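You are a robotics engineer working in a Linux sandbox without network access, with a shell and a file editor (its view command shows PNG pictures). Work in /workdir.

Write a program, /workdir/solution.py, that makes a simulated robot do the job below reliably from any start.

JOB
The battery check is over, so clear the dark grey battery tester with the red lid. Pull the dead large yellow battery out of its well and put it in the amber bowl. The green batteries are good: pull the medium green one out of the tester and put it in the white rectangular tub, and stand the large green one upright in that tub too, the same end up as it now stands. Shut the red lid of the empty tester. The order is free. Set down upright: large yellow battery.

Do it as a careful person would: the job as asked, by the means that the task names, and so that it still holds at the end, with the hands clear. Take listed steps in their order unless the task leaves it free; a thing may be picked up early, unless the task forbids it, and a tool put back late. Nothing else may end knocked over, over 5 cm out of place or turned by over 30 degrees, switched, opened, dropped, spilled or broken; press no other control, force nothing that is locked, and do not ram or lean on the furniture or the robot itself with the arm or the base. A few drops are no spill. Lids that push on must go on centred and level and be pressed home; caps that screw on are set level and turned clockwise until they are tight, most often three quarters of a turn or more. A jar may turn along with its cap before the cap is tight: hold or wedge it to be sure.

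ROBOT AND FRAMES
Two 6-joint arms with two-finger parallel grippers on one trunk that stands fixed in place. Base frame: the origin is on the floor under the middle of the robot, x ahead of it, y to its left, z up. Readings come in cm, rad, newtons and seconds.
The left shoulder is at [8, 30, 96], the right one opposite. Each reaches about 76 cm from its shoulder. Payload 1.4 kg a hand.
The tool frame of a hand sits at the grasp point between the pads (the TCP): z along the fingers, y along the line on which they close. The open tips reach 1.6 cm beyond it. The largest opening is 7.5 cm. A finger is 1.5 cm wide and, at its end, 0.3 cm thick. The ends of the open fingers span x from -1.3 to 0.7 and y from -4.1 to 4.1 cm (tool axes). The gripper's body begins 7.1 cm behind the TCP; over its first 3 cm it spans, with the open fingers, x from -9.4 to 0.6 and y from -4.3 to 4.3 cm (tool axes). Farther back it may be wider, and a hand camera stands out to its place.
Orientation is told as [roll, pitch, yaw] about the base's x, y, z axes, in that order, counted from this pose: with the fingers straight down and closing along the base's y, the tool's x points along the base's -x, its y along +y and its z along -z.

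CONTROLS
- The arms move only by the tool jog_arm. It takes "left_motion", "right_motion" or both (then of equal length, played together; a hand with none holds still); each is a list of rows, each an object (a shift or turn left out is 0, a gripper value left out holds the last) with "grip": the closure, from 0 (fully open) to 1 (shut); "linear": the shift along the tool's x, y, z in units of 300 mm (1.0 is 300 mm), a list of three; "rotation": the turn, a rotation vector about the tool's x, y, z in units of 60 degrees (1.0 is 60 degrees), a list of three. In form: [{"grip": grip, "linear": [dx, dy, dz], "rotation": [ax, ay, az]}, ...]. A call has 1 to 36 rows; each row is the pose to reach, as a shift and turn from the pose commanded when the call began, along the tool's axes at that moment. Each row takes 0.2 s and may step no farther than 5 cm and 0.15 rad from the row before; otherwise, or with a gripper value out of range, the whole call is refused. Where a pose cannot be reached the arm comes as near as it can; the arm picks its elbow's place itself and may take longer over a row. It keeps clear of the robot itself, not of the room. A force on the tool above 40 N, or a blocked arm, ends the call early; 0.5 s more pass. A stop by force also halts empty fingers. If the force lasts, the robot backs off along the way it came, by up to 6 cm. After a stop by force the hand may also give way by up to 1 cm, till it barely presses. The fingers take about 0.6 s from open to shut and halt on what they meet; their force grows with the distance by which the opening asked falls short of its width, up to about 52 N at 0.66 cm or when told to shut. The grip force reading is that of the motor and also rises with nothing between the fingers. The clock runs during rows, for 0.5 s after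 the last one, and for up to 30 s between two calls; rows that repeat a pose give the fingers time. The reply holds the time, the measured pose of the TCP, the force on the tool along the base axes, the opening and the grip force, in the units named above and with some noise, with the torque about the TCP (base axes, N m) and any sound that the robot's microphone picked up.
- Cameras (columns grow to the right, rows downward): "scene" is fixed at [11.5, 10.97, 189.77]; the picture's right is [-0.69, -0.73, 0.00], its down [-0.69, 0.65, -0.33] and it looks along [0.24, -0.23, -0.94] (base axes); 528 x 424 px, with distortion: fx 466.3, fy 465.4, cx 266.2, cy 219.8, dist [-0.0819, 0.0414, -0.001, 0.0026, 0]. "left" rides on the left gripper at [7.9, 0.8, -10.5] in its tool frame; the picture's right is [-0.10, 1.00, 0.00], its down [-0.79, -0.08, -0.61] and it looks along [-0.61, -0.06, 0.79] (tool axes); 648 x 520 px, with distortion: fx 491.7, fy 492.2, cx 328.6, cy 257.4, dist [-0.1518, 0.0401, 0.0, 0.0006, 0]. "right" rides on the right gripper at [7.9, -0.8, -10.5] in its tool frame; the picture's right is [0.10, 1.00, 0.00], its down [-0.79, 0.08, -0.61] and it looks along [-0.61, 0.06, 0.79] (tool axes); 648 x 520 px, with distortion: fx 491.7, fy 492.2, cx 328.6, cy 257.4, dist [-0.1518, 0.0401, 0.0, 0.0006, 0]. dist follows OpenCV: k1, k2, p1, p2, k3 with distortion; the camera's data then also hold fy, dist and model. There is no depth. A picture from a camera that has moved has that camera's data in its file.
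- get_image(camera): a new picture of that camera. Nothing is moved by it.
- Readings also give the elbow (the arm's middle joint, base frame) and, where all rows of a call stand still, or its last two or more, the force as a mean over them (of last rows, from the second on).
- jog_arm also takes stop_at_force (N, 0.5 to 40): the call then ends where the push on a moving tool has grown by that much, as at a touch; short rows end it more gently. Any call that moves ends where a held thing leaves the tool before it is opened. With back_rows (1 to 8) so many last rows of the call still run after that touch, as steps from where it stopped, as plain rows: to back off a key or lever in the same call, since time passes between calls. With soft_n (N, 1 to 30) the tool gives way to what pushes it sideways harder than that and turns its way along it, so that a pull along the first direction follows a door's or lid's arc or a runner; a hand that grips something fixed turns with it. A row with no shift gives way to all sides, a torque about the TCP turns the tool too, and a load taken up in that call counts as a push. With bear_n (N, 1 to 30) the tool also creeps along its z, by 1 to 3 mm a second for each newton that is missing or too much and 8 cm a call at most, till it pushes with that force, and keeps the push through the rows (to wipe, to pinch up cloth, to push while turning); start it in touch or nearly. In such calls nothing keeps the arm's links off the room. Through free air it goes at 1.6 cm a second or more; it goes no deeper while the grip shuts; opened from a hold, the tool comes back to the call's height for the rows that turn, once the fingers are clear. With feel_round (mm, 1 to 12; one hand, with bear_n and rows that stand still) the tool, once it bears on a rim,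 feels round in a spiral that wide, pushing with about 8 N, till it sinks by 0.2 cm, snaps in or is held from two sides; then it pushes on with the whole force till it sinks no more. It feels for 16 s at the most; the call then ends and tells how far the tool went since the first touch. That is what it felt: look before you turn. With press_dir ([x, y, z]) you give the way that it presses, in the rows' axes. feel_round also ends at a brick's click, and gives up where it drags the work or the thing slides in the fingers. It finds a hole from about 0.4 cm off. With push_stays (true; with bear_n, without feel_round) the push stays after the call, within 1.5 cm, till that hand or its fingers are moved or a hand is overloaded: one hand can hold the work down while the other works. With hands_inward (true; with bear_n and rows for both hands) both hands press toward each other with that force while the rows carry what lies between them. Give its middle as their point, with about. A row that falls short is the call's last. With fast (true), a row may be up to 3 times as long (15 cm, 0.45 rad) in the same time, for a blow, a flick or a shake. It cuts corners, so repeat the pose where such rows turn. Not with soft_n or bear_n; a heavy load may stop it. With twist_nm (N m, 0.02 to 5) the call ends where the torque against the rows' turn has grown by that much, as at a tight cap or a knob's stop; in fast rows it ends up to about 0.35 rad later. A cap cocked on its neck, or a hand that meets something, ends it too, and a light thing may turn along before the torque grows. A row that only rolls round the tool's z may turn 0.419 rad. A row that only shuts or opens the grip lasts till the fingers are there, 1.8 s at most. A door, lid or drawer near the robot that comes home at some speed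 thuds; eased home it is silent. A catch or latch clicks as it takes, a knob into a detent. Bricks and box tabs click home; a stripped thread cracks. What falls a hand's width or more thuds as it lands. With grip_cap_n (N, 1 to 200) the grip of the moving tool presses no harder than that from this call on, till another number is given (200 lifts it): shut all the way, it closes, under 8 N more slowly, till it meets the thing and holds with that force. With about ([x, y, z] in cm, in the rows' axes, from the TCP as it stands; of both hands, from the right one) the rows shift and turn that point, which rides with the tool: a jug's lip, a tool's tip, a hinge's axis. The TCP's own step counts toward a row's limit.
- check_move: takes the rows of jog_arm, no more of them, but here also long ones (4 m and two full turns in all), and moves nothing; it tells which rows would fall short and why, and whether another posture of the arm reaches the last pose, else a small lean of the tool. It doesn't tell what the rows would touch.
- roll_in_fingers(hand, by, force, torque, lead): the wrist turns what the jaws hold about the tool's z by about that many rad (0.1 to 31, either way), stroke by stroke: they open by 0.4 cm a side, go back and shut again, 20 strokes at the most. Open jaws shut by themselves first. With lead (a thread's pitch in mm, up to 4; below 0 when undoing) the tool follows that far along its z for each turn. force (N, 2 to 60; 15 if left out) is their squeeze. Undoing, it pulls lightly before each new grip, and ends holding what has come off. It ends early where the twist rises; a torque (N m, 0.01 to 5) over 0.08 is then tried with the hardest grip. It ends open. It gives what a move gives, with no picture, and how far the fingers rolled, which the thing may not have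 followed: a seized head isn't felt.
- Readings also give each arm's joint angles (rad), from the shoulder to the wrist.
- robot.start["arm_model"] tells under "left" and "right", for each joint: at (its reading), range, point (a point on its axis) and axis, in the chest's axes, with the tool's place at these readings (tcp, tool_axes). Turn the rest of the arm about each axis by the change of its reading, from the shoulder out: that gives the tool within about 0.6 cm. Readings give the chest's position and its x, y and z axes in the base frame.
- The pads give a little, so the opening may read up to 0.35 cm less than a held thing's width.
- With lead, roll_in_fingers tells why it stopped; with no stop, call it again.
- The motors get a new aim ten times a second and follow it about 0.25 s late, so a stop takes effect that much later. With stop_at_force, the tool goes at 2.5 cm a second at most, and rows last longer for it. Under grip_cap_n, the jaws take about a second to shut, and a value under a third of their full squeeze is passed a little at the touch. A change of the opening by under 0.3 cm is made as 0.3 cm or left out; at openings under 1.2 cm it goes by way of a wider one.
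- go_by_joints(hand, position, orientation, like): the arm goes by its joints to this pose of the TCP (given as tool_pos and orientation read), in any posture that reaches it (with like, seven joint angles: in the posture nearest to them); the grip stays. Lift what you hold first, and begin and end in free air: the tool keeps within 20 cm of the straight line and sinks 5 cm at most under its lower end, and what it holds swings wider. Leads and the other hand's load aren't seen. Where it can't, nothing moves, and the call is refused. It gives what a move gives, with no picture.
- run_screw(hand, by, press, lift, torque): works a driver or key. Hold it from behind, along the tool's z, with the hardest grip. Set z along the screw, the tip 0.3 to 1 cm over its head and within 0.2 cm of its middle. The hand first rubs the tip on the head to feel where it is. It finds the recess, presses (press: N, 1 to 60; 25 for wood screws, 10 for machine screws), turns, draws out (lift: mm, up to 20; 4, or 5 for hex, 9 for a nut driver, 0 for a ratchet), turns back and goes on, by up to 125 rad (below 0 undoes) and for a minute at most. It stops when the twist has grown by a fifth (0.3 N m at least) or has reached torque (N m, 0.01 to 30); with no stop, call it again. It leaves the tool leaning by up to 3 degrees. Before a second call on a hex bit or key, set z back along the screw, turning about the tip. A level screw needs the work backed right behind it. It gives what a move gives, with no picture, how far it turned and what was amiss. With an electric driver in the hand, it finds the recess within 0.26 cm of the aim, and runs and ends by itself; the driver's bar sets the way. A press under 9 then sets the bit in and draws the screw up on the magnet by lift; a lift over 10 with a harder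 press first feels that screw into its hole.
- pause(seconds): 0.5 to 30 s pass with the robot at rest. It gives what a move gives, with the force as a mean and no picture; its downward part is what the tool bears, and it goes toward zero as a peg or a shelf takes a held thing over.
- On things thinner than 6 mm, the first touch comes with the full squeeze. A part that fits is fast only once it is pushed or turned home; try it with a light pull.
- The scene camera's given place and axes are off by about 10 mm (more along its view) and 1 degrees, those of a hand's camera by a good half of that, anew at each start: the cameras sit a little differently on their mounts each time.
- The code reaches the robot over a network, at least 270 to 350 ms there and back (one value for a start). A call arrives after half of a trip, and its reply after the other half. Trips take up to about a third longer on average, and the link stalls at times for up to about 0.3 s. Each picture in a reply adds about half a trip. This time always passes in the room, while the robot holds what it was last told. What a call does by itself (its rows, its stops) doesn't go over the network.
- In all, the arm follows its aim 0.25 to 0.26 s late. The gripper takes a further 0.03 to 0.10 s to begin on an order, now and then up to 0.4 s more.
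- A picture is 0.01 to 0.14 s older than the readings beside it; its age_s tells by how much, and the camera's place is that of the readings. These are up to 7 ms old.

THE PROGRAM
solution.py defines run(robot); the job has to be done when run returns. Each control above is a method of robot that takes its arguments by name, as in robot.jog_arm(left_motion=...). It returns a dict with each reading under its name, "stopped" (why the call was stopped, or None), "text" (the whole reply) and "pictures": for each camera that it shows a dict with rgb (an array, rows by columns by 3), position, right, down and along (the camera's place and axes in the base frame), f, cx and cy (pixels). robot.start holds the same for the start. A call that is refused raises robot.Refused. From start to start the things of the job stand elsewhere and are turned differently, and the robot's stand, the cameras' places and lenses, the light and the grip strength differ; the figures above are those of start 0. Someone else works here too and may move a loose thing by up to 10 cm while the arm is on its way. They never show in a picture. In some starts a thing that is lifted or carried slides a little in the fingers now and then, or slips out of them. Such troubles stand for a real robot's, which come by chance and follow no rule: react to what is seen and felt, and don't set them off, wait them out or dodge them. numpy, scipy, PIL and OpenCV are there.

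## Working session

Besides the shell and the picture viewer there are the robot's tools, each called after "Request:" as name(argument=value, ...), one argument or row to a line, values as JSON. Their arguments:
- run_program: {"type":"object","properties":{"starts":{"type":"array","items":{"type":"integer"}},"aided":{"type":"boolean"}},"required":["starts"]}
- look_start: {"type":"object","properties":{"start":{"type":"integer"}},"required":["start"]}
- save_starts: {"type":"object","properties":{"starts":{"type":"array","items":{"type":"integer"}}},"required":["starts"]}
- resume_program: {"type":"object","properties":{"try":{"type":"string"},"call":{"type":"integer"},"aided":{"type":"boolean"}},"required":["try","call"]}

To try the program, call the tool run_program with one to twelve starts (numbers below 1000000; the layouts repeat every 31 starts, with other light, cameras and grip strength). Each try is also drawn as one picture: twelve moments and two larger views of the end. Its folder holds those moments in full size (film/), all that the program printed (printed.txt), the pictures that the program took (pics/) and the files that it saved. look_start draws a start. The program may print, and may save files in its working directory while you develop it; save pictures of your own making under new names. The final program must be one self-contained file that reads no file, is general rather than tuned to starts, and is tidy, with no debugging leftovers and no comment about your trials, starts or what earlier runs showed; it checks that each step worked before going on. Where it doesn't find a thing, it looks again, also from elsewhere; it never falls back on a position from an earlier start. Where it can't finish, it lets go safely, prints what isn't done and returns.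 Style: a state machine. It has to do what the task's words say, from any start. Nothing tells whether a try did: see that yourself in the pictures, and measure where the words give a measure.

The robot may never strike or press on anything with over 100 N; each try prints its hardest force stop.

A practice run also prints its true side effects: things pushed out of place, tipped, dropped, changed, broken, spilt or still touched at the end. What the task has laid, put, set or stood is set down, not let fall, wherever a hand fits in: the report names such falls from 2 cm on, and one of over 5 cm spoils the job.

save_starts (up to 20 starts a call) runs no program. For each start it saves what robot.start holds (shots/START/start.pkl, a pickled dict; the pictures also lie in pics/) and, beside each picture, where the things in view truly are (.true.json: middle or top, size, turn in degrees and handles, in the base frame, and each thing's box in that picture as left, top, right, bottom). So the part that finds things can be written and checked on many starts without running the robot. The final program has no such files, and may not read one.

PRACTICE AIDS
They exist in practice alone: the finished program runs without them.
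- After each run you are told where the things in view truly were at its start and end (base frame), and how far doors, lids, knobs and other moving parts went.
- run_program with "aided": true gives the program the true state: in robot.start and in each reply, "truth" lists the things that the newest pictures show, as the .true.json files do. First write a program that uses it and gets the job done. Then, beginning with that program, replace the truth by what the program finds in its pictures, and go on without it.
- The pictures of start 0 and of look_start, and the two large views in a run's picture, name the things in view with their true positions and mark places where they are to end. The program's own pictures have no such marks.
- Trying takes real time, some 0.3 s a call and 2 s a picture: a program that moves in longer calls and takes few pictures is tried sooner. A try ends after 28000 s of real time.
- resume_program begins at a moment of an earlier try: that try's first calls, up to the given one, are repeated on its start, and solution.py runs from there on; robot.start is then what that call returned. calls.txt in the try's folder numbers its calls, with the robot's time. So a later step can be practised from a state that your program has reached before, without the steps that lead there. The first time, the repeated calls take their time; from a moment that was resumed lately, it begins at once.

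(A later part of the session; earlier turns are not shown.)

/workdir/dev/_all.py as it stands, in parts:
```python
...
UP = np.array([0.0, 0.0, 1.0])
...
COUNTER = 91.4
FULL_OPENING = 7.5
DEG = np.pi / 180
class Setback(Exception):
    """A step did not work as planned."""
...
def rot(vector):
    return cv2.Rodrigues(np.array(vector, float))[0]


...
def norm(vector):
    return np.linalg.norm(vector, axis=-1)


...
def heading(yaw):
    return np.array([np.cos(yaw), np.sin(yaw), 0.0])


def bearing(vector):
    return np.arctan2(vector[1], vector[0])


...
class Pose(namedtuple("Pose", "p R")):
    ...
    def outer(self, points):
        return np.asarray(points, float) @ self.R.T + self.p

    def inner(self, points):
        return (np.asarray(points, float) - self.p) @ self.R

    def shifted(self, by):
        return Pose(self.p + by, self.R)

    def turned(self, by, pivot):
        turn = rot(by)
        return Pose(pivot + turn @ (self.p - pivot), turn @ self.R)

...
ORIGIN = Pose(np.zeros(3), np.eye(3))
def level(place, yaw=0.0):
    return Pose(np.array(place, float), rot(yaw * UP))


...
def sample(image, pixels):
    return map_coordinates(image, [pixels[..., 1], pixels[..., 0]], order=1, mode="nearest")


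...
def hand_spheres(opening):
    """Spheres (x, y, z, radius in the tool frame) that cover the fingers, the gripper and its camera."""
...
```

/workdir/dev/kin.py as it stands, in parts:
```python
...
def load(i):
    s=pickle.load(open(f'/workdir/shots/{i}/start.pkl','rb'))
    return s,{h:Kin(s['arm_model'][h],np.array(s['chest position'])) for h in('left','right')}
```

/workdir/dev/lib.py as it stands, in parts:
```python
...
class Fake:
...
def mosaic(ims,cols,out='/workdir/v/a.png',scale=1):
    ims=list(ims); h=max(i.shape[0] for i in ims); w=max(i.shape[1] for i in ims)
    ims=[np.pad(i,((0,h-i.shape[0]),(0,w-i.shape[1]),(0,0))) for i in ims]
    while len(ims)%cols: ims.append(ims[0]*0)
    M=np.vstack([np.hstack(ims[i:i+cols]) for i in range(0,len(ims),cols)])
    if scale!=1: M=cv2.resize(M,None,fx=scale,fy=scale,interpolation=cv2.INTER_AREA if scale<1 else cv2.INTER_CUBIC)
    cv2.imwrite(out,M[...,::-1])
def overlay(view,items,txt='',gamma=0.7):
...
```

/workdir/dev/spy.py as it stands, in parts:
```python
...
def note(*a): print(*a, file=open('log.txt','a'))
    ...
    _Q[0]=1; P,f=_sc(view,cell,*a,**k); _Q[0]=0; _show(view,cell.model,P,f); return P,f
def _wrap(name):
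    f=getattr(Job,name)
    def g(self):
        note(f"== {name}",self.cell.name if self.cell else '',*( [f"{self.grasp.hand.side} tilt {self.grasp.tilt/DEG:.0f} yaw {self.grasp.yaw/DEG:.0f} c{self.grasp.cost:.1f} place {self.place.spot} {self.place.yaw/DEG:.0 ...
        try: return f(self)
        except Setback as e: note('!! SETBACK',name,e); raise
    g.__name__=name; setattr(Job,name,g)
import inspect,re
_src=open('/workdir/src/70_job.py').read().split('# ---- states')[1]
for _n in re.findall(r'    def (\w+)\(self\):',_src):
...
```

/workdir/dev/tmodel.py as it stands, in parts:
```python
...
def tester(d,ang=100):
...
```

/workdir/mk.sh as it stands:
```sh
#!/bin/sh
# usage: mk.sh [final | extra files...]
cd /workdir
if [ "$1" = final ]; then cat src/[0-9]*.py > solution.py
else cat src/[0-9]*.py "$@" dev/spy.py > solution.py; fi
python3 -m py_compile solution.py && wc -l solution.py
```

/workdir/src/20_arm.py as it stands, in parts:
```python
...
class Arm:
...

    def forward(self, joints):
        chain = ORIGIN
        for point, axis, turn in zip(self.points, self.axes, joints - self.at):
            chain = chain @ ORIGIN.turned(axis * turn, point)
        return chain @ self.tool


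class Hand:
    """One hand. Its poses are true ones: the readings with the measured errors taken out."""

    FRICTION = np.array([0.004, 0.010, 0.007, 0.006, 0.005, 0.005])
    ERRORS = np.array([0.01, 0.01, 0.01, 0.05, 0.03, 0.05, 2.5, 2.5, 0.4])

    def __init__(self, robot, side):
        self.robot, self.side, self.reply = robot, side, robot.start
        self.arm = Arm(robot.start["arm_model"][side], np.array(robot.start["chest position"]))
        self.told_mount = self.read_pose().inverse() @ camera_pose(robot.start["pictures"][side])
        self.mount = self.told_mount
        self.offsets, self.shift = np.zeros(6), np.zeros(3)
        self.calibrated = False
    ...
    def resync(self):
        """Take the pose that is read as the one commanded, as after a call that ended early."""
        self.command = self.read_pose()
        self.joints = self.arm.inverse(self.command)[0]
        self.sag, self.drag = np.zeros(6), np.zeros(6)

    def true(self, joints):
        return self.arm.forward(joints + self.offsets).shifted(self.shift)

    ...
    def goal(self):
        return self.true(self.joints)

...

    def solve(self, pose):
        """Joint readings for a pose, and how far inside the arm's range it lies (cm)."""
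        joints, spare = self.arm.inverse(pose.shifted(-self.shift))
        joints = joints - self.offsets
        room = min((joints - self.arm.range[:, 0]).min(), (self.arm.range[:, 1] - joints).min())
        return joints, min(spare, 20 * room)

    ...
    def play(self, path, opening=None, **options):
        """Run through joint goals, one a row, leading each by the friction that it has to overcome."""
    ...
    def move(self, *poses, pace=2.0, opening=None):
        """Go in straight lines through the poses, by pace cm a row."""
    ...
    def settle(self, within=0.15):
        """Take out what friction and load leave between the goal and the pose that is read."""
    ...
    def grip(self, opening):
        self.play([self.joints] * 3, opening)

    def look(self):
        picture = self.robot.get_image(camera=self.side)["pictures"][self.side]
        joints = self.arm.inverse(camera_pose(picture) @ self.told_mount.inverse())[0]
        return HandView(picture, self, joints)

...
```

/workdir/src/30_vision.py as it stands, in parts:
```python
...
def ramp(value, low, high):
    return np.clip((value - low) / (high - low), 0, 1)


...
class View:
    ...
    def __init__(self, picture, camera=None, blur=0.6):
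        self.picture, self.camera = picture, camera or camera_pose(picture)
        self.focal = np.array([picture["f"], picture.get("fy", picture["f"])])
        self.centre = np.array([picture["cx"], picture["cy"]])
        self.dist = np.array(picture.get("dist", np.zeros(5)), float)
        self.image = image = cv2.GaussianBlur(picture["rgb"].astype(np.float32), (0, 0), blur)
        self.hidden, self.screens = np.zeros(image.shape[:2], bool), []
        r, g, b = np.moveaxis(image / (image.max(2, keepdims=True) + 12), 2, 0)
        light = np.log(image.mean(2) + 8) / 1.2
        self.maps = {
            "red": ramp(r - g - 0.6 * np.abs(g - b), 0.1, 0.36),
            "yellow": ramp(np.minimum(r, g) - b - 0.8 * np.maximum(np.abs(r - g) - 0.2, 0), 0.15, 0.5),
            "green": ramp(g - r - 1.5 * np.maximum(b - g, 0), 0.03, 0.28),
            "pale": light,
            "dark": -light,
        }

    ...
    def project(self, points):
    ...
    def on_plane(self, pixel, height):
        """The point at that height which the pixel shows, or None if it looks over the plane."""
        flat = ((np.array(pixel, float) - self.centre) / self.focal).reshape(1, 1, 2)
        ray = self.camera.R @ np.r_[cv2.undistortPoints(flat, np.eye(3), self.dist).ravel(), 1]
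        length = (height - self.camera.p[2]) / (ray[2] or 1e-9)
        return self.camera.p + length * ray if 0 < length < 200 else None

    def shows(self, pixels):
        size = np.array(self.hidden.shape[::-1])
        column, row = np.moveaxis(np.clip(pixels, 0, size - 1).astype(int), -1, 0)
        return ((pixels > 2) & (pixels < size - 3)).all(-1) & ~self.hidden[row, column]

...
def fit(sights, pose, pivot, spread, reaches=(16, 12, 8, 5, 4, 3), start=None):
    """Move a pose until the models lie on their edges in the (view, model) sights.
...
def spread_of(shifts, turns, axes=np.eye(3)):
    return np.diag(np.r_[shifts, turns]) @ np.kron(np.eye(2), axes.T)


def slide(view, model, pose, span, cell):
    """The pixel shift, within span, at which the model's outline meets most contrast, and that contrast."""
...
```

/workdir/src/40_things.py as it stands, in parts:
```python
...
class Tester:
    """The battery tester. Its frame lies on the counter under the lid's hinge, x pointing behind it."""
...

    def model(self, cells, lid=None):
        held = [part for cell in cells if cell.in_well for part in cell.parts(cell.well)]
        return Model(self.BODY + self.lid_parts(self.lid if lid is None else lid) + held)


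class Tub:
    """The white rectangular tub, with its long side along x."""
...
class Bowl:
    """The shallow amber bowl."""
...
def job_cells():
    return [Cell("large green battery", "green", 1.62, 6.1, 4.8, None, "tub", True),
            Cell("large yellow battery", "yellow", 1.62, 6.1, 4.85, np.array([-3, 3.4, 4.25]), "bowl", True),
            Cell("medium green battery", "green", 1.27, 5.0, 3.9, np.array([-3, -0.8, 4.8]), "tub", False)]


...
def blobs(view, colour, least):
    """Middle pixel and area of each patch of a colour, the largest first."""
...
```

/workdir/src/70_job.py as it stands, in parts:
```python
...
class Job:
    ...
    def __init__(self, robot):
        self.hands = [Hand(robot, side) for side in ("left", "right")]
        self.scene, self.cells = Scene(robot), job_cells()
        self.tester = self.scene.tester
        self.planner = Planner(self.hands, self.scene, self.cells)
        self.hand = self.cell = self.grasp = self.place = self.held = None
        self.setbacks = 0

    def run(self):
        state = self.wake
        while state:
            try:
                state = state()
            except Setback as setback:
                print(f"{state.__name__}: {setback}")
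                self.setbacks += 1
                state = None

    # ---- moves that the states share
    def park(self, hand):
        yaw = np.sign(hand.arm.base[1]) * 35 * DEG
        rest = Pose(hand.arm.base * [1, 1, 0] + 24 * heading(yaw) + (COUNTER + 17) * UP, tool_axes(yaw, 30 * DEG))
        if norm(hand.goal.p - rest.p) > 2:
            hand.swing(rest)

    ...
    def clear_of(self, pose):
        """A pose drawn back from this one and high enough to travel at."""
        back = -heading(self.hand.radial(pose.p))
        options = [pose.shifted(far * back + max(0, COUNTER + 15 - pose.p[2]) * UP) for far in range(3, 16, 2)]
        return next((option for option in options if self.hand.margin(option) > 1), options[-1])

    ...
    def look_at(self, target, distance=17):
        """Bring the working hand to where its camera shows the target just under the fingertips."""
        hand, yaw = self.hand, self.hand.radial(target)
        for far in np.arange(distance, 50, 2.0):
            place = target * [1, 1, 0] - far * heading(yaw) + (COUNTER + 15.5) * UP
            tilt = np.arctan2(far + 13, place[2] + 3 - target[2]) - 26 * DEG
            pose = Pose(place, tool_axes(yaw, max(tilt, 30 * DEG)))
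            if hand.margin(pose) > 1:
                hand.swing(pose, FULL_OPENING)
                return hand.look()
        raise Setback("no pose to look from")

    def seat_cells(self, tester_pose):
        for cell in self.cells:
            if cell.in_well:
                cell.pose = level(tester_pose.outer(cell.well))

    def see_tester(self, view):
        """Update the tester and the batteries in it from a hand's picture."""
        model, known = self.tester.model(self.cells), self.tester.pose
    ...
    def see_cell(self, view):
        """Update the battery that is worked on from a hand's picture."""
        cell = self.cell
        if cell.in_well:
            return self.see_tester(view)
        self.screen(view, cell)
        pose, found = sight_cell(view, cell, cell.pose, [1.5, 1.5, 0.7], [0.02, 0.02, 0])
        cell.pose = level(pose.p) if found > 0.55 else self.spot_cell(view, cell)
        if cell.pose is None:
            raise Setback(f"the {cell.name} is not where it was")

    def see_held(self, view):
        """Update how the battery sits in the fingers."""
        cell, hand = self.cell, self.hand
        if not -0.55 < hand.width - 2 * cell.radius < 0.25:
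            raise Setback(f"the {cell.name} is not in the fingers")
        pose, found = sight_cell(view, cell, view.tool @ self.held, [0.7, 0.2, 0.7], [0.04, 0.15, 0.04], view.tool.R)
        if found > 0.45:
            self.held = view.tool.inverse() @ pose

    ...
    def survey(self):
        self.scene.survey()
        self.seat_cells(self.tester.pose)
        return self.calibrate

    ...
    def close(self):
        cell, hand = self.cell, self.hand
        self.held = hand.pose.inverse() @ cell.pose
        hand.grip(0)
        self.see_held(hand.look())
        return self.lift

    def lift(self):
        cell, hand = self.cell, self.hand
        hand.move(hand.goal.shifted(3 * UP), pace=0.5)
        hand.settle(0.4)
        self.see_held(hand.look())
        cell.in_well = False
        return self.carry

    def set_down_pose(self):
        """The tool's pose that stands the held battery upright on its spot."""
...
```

View /workdir/v/a.png

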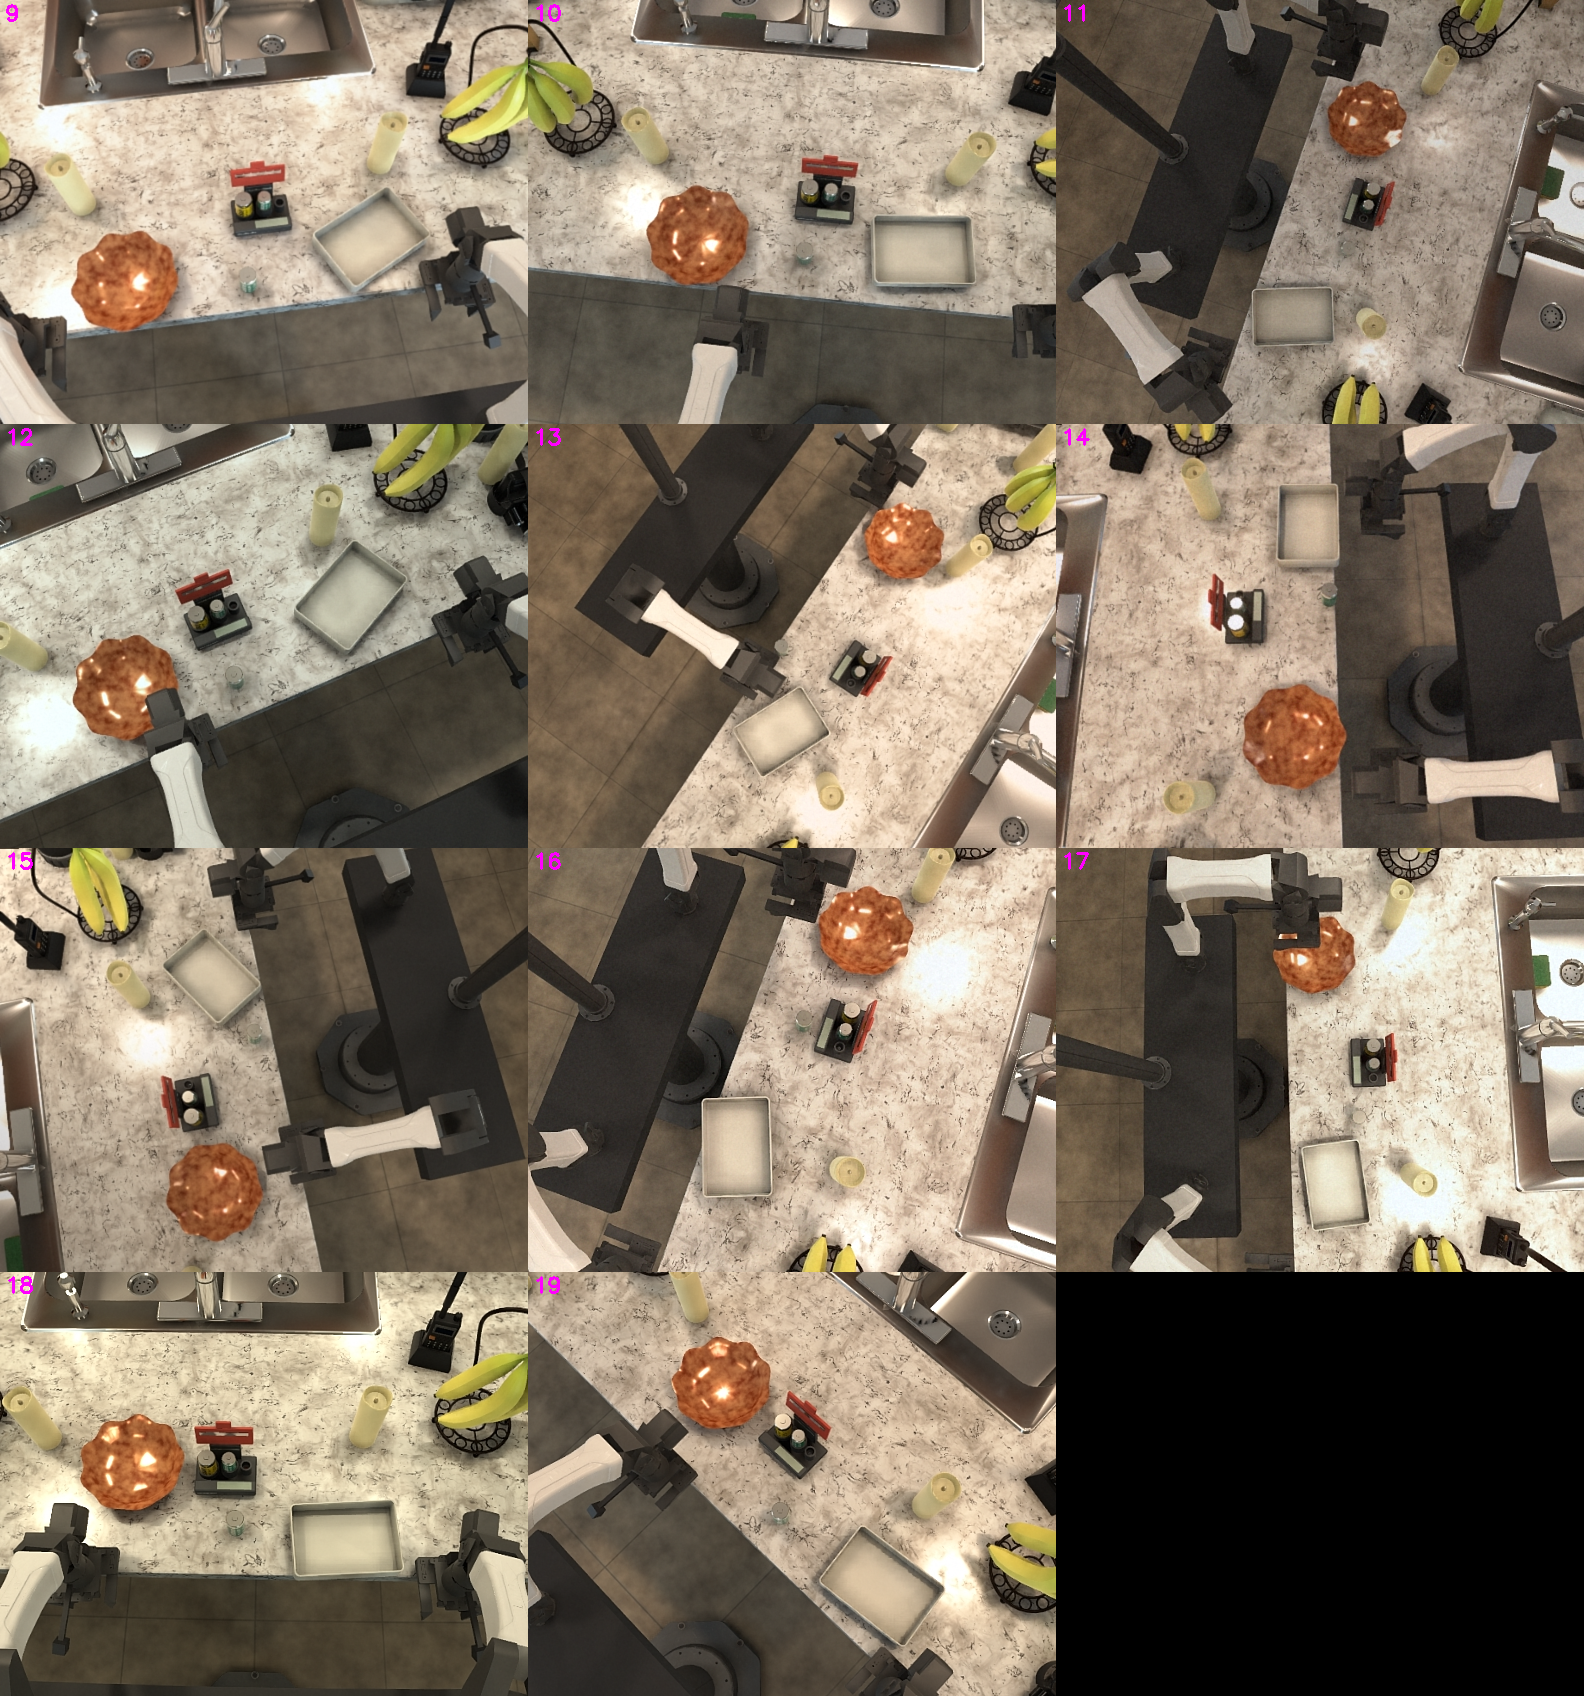

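```bash
cd /workdir && cat > src/50_scene.py <<'E'
# ---------------------------------------------------------------- the scene camera

class SceneView(View):
    """A picture from the fixed camera, in which the arms hide a part."""

    def __init__(self, picture, hands):
        super().__init__(picture)
        mask = np.zeros(self.hidden.shape, np.uint8)
        for hand in hands:
            for centre, radius in hand.body():
                pixels = (radius + (0.7 if hand.calibrated else 2)) * self.focal[0] / self.camera.inner(centre)[2]
                cv2.circle(mask, tuple(int(value) for value in self.project(centre)), int(pixels), 1, -1)
        self.hidden = mask > 0


class Chart:
    """The counter as seen from straight above, true to scale at one height."""

    STEP = 0.25

    def __init__(self, view, height, middle=(55, 0), half=(35, 65)):
        self.places = self.grid(*half) + [middle[0], middle[1], COUNTER + height]
        self.pixels = view.project(self.places).astype(np.float32)
        self.seen = np.float32(view.shows(self.pixels))

    def grid(self, *half):
        x, y = (np.arange(-round(far / self.STEP), round(far / self.STEP) + 1) * self.STEP for far in half)
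        return np.stack(np.meshgrid(x, y, [0.0], indexing="ij"), -1)[:, :, 0]

    def draw(self, image):
        return cv2.remap(np.float32(image), self.pixels, None, cv2.INTER_LINEAR)

    def mean(self, layer, kernel):
        """The layer's mean under a kernel that is set on every place. It shrinks where little is seen."""
        kernel = np.float32(kernel / np.abs(kernel).sum())
        total, weight = (cv2.filter2D(np.float32(image), -1, mask, borderType=cv2.BORDER_CONSTANT)
                         for image, mask in ((layer * self.seen, kernel), (self.seen, np.abs(kernel))))
        return total / (0.85 * weight + 0.15)

    def peak(self, score):
        best = np.unravel_index(score.argmax(), score.shape)
        return score[best], np.r_[self.places[best][:2], COUNTER]


def find_bowl(view, *region):
    """The bowl is an orange disc. Gives how well it shows, and its pose."""
    chart = Chart(view, Bowl.HEIGHT - 0.3, *region)
    radius = norm(chart.grid(12, 12)) - Bowl.RADIUS
    orange = chart.draw(view.maps["orange"])
    rim = chart.mean(orange, (-2 < radius) & (radius < -0.2)) - chart.mean(orange, (0 < radius) & (radius < 1.8))
    score, place = chart.peak(0.7 * rim + 0.3 * chart.mean(orange, radius < 0))
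    return score, level(place)


def find_tub(view, *region):
    """The tub is a rectangle of straight edges round a pale, smooth floor. Gives how well it shows, and its pose."""
    chart = Chart(view, Tub.HEIGHT - 0.3, *region)
    light = chart.draw(view.maps["pale"])
    slope = np.gradient(light, axis=0) + 1j * np.gradient(light, axis=1)
    lines = slope ** 2 / (np.abs(slope) ** 2 + 0.02 ** 2)
    grid, options = chart.grid(13, 13), []
    plain = (np.abs(slope) < 0.02) & (light > np.percentile(light, 90) - 0.55)
    floor = chart.mean(plain, norm(grid) < Tub.HALF[1] - 2)
    for yaw in np.arange(0, 180, 4) * DEG:
        inside = Tub.HALF - np.abs(level(0 * UP, yaw).inner(grid)[..., :2])
        band = np.exp(-0.5 * ((inside.min(-1) - 0.2) / 0.35) ** 2) * np.sign(inside[..., 1] - inside[..., 0])
        score, place = chart.peak(chart.mean((lines * np.exp(-2j * yaw)).real, band) * ramp(floor, 0, 0.6))
        options.append((score, level(place, yaw)))
    return max(options, key=lambda option: option[0])


def find_tester(view, tester, model):
    """The tester is fitted under each red patch. Gives how well it shows, and its pose."""
    lid, starts = tester.lid_middle(), []
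    for pixel, _ in blobs(view, "red", 25)[:8]:
        place = view.on_plane(pixel, COUNTER + lid[2])
        for yaw in np.arange(-180, 180, 15) * DEG if place is not None else ():
            guess = level(place - rot(yaw * UP) @ lid, yaw)
            shift, contrast = slide(view, model, guess, 10, 1)
            starts.append((contrast, guess.shifted(view.on_plane(pixel + shift, place[2]) - place)))
    options = [fit([(view, model)], guess, guess.outer(Tester.MIDDLE), spread_of([2, 2, 0], [0, 0, 0.2]), (6, 4, 3, 3))[::-1]
               for _, guess in sorted(starts, key=lambda pair: pair[0])[-4:]]
    return max(options, key=lambda option: option[0], default=(0, None))


E
python3 - <<'E'
import re
p='/workdir/src/30_vision.py'; s=open(p).read()
s=s.replace('''            "yellow": ramp(''','''            "orange": ramp(r - b, 0.3, 0.5) * ramp(r - g, 0.1, 0.2) * ramp(g - b, 0.03, 0.1),
            "yellow": ramp(''')
open(p,'w').write(s)
p='/workdir/src/20_arm.py'; s=open(p).read()
s=s.replace('''    def forward(self, joints):
        chain = ORIGIN
        for point, axis, turn in zip(self.points, self.axes, joints - self.at):
            chain = chain @ ORIGIN.turned(axis * turn, point)
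        return chain @ self.tool
''','''    def chain(self, joints):
        """How each link has moved from where the model has it."""
        links = [ORIGIN]
        for point, axis, turn in zip(self.points, self.axes, joints - self.at):
            links.append(links[-1] @ ORIGIN.turned(axis * turn, point))
        return links[1:]

    def forward(self, joints):
        return self.chain(joints)[-1] @ self.tool

    def skeleton(self, joints):
        return np.array([link.outer(point) for link, point in zip(self.chain(joints), self.points)])
''')
s=s.replace('''    def solve(self, pose):
        """Joint readings''','''    def body(self):
        """Centres and radii of spheres that cover the arm and the hand."""
        pose = self.pose
        bones = self.arm.skeleton(self.solve(pose)[0] + self.offsets) + self.shift
        spheres = [(point, 4.6) for ends in zip(bones, bones[1:]) for point in np.linspace(*ends, 7)]
        return spheres + [(pose.outer(sphere[:3]), sphere[3] + 0.6) for sphere in hand_spheres(self.width)]

    def solve(self, pose):
        """Joint readings''')
open(p,'w').write(s)
p='/workdir/src/40_things.py'; s=open(p).read()
s=s.replace('''    def model(self, cells, lid=None):''','''    def on_lid(self, angle, far):
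        """The point of the lid's middle line that far from the hinge, in the tester's frame."""
        return self.HINGE + far * np.array([-np.cos(angle), 0, np.sin(angle)])

    def lid_middle(self):
        return self.on_lid(self.lid, 2.5)

    def model(self, cells, lid=None):''')
open(p,'w').write(s)
E
cat > dev/s3.py <<'E'
exec(open('/workdir/dev/lib.py').read())
ims=[]
for st in range(int(sys.argv[1]),int(sys.argv[2])):
    rb=Fake(st); T=json.load(open(f'/workdir/shots/{st}/pics/000_scene.true.json'))['things']
    piv=np.array([t for t in T if t['name']=='battery tester lid'][0]['pivot'])
    g=lambda n:[t for t in T if t['name']==n and t['foot_top_z'][0]<92][0]
    hands=[Hand(rb,s) for s in('left','right')]; v=SceneView(rb.start['pictures']['scene'],hands); te=Tester(); M=te.model(job_cells())
    t0=time.time(); sb,B=find_bowl(v); t1=time.time(); su,U=find_tub(v); t2=time.time(); se,E=find_tester(v,te,M); t3=time.time()
    e=(E.p-piv)[:2]
    print(st,f'tester {se:.2f}',e,f'{bearing(E.R[:,0])/DEG:.1f}',f'| bowl {sb:.2f}',(B.p-g('amber bowl')['centre'])[:2]-e,f'| tub {su:.2f}',(U.p-g('battery tub')['centre'])[:2]-e,f"{(bearing(U.R[:,0])/DEG-g('battery tub')['yaw']+90)%180-90:.0f}",f'| {t1-t0:.1f} {t2-t1:.1f} {t3-t2:.1f}')
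    im=overlay(v,[(M,E)],str(st)); im[v.hidden]=im[v.hidden]*0.6+np.array([0,0,100])
    cv2.polylines(im,[v.project(U.outer([[10,7,4],[10,-7,4],[-10,-7,4],[-10,7,4]])).astype(np.int32)],1,(0,0,255))
    cv2.polylines(im,[v.project(B.outer([9.8*heading(a)+4.2*UP for a in np.arange(0,6.3,.2)])).astype(np.int32)],1,(0,0,255))
    ims.append(im)
mosaic(ims[-9:],3)
E
python3 dev/s3.py 0 20
```

```text
0 tester 0.78 [ 0.76 -0.19] -0.9 | bowl 0.75 [-0.11  0.79] | tub 0.63 [-0.71 -0.36] -3 | 0.1 0.7 0.7
1 tester 0.76 [-0.37  0.56] 1.8 | bowl 0.84 [-0.03  0.09] | tub 0.69 [-0.23  0.24] 0 | 0.0 0.7 0.8
2 tester 0.72 [-0.13 -0.47] 0.2 | bowl 0.88 [0.38 0.07] | tub 0.62 [-0.37  1.07] 0 | 0.0 0.7 0.7
3 tester 0.68 [-1.37 -0.16] -0.4 | bowl 0.85 [0.12 0.16] | tub 0.70 [-0.18 -0.04] 1 | 0.0 0.6 1.1
4 tester 0.75 [ 0.28 -2.32] -0.0 | bowl 0.85 [ 0.07 -0.03] | tub 0.62 [-0.23 -0.38] -1 | 0.0 0.6 0.6
5 tester 0.71 [0.6  0.23] -0.9 | bowl 0.81 [-0.05  0.27] | tub 0.67 [-0.55  0.27] 0 | 0.0 0.6 0.6
6 tester 0.69 [-0.83 -1.3 ] 0.9 | bowl 0.85 [-0.12 -0.1 ] | tub 0.69 [0.33 0.55] -1 | 0.0 0.6 1.0
7 tester 0.62 [-1.71 -0.04] -0.4 | bowl 0.91 [ 0.21 -0.41] | tub 0.64 [-1.49  1.29] 0 | 0.0 0.6 0.7
8 tester 0.78 [0.46 1.53] -0.2 | bowl 0.87 [ 0.09 -0.08] | tub 0.66 [-0.21 -0.13] 0 | 0.0 0.6 0.7
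9 tester 0.76 [-1.83  1.01] -1.0 | bowl 0.91 [ 0.23 -0.31] | tub 0.66 [-0.47  0.69] -1 | 0.0 0.7 0.7
10 tester 0.80 [-2.92 -1.42] -0.1 | bowl 0.89 [-0.03 -0.43] | tub 0.75 [-0.08  0.37] 1 | 0.0 0.7 0.7
11 tester 0.74 [0.   0.97] -1.4 | bowl 0.83 [0.15 0.03] | tub 0.60 [-0.2   0.78] 0 | 0.1 0.7 0.7
12 tester 0.85 [-0.69 -2.02] -0.6 | bowl 0.84 [0.14 0.07] | tub 0.72 [-0.46  0.27] 0 | 0.0 0.6 0.6
13 tester 0.68 [0.02 1.34] -1.8 | bowl 0.77 [0.33 0.76] | tub 0.59 [-0.57 -0.24] 2 | 0.0 0.6 0.7
14 tester 0.76 [ 0.58 -0.5 ] 1.1 | bowl 0.86 [-0.48  0.2 ] | tub 0.65 [-0.08  0.55] -1 | 0.0 0.7 1.3
15 tester 0.73 [1.79 0.7 ] 1.1 | bowl 0.86 [-0.44  0.1 ] | tub 0.66 [ 0.21 -0.05] 1 | 0.0 0.6 0.7
16 tester 0.78 [-0.76 -0.39] 0.4 | bowl 0.84 [-0.14 -0.11] | tub 0.64 [ 0.41 -0.41] 1 | 0.0 0.6 0.7
17 tester 0.71 [ 0.58 -0.41] -0.1 | bowl 0.80 [-0.23 -0.14] | tub 0.69 [-0.08 -0.24] 0 | 0.0 0.6 1.3
18 tester 0.89 [ 0.13 -0.47] -1.8 | bowl 0.82 [0.27 0.27] | tub 0.77 [-0.68  0.37] -2 | 0.0 0.6 0.7
19 tester 0.80 [0.94 0.22] 0.4 | bowl 0.89 [-0.29 -0.57] | tub 0.67 [0.41 0.48] 0 | 0.0 0.6 0.7
```

View /workdir/v/a.png

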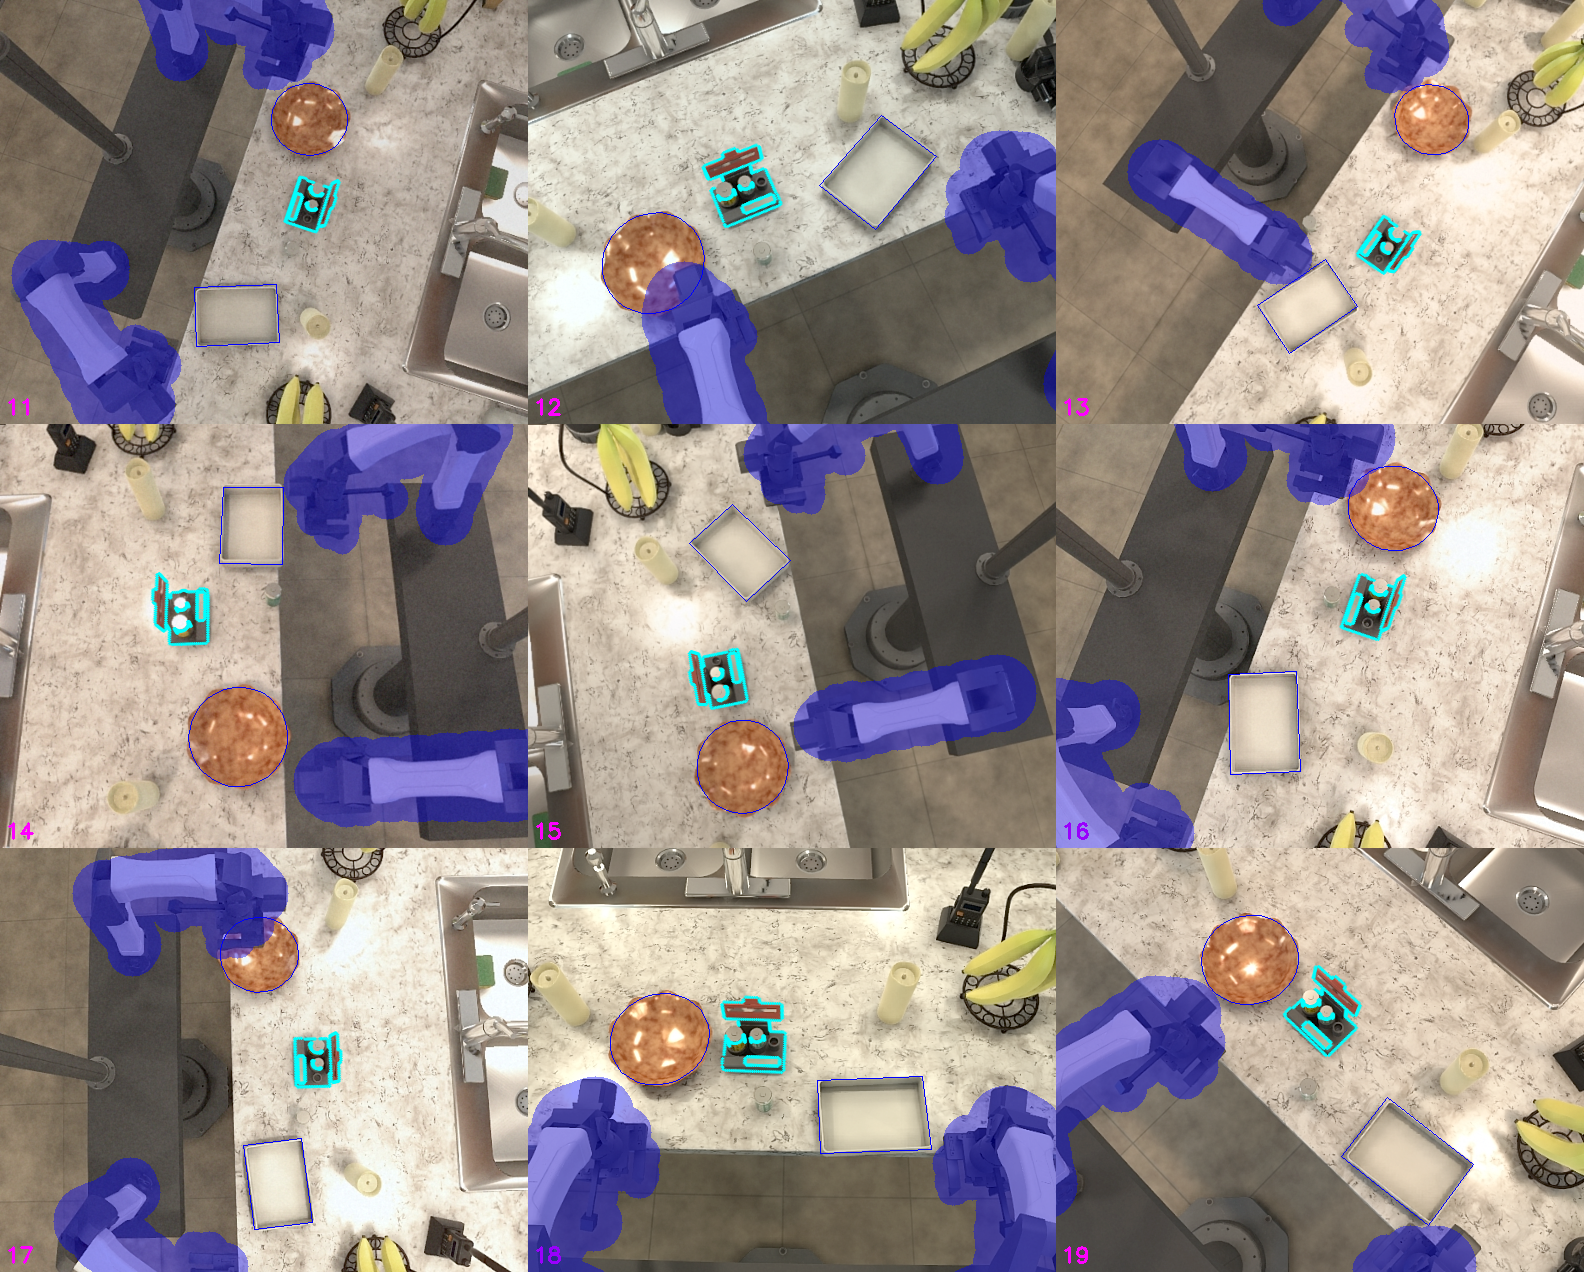

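```bash
cd /workdir && cat >> src/50_scene.py <<'E'
class Scene:
    """Where the tester, the tub, the bowl and the counter are."""

    def __init__(self, robot, hands, cells):
        self.robot, self.hands, self.cells = robot, hands, cells
        self.tester, self.tub, self.bowl = Tester(), Tub(), Bowl()
        self.counter = None

    def look(self):
        return SceneView(self.robot.get_image(camera="scene")["pictures"]["scene"], self.hands)

    def survey(self):
        """Find everything anew. Gives the things that did not show."""
        view, missing = self.look(), []
        for thing, (score, pose), least in ((self.tester, find_tester(view, self.tester, self.tester.model(self.cells)), 0.5),
                                            (self.tub, find_tub(view), 0.42), (self.bowl, find_bowl(view), 0.55)):
            if score > least:
                thing.pose = pose
            else:
                missing.append(thing)
        self.counter = view
        return missing

    def stayed(self, home):
        """Whether the part of the tub or bowl that the arm leaves in view is still in its place."""
        score, pose = (find_tub if home is self.tub else find_bowl)(self.look(), home.pose.p, (27, 27))
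        return score > 0.3 and norm(pose.p - home.pose.p) < 2

    def is_counter(self, spot):
        """Whether the counter, which is much paler than the floor, reaches well round this spot."""
        view = self.counter
        ring = view.project([spot + far * heading(angle) for far in (3, 4.5) for angle in np.arange(12) * 30 * DEG])
        pale = np.percentile(view.maps["pale"], 90) - 0.6
        return np.mean(view.shows(ring) & (sample(view.maps["pale"], ring) > pale)) > 0.9


E
python3 - <<'E'
p='/workdir/src/20_arm.py'; s=open(p).read()
s=s.replace('''        spheres = [(point, 4.6)''','''        bones = np.insert(bones, 5, 1.9 * bones[4] - 0.9 * pose.outer(self.arm.wrist), 0)
        spheres = [(point, 4.6)''')
s=s.replace('''    ERRORS =''','''    STIFFNESS = np.array([8000, 8000, 8000, 1200, 1200, 1200])
    ERRORS =''')
s=s.replace('''    def look(self):''','''    def press(self, force):
        """Bear down with that force and ease off again. Each joint is led by what it will yield."""
        self.resync()
        rest = self.joints
        levers = np.array([self.arm.forward(rest + step).p[2] - self.command.p[2] for step in 1e-4 * np.eye(6)]) / 1e-4
        forces = np.r_[np.linspace(0, force, int(force / 4) + 2)[1:], force]
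        self.play([rest - now * levers / self.STIFFNESS for now in np.r_[forces, forces[::-1], 0]])

    def look(self):''')
open(p,'w').write(s)

p='/workdir/src/70_job.py'; s=open(p).read()
s=s.replace('''        self.scene, self.cells = Scene(robot), job_cells()
''','''        self.cells = job_cells()
        self.scene = Scene(robot, self.hands, self.cells)
''')
s=s.replace('''                self.setbacks += 1
                state = None
''','''                self.setbacks += 1
                state = self.recover if self.setbacks < 3 else None
''')
s=s.replace('''        self.scene.survey()
''','''        if self.scene.survey():
            raise Setback("something is missing")
''')
s=s.replace('''        hand.grip(0)
        self.see_held(hand.look())
        return self.lift
''','''        hand.grip(0)
        if not self.holds():
            raise Setback(f"the fingers did not close on the {cell.name}")
        return self.lift
''')
s=s.replace('''        cell, hand = self.cell, self.hand
        if not -0.55 < hand.width - 2 * cell.radius < 0.25:
''','''        cell = self.cell
        if not self.holds():
''')
s=s.replace('''    def see_held(self, view):''','''    def holds(self):
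        return -0.55 < self.hand.width - 2 * self.cell.radius < 0.25

    def see_held(self, view):''')
s=s.replace('''        hand.settle(0.4)
        self.see_held(hand.look())
        return self.lower
''','''        hand.settle(0.4)
        if self.place.final and not self.scene.stayed(getattr(self.scene, self.cell.home)):
            print("home moved?")
        self.see_held(hand.look())
        return self.lower
''')
s=s.replace('''        hand.look()
        for _ in range(3):
            hand.move(hand.goal.shifted(-UP - 0.4 * heading(yaw)), pace=0.5)
            hand.look()
        hand.move(hand.goal.shifted(8 * UP))
        hand.move(self.clear_of(hand.goal).shifted(-6 * heading(yaw)), opening=FULL_OPENING)
        hand.look()
        self.park(hand)
        return None
''','''        for force in (10, 16, 22, 28, 33):
            hand.press(force)
            if "click" in hand.reply["text"]:
                print("click", force)
                break
        hand.move(hand.goal.shifted(3 * UP))
        hand.move(self.clear_of(hand.goal).shifted(-6 * heading(yaw)), opening=FULL_OPENING)
        hand.look()
        self.park(hand)
        return None

    def recover(self):
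        hand = self.hand
        hand.look()
        hand.move(hand.goal.shifted(4 * UP), opening=FULL_OPENING)
        hand.move(self.clear_of(hand.goal))
        hand.look()
        self.park(hand)
        if self.cell and not self.cell.in_well:
            self.cell.pose = None
        return self.survey
''')
open(p,'w').write(s)
p='/workdir/dev/spy.py'; s=open(p).read()
s=s.replace('''def _wrap(name):''','''def _scored(name):
    f=globals()[name]
    def g(view,*a):
        _Q[0]=1; sc,P=f(view,*a); _Q[0]=0; note(f"     {name} {sc:.2f}",P and P.p[:2],P and round(bearing(P.R[:,0])/DEG)); return sc,P
    globals()[name]=g
for _n in ('find_tub','find_bowl','find_tester'): _scored(_n)
def _wrap(name):''')
open(p,'w').write(s)
E
./mk.sh; cp -r src /tmp/src_bak1
```

```text
1386 solution.py
```

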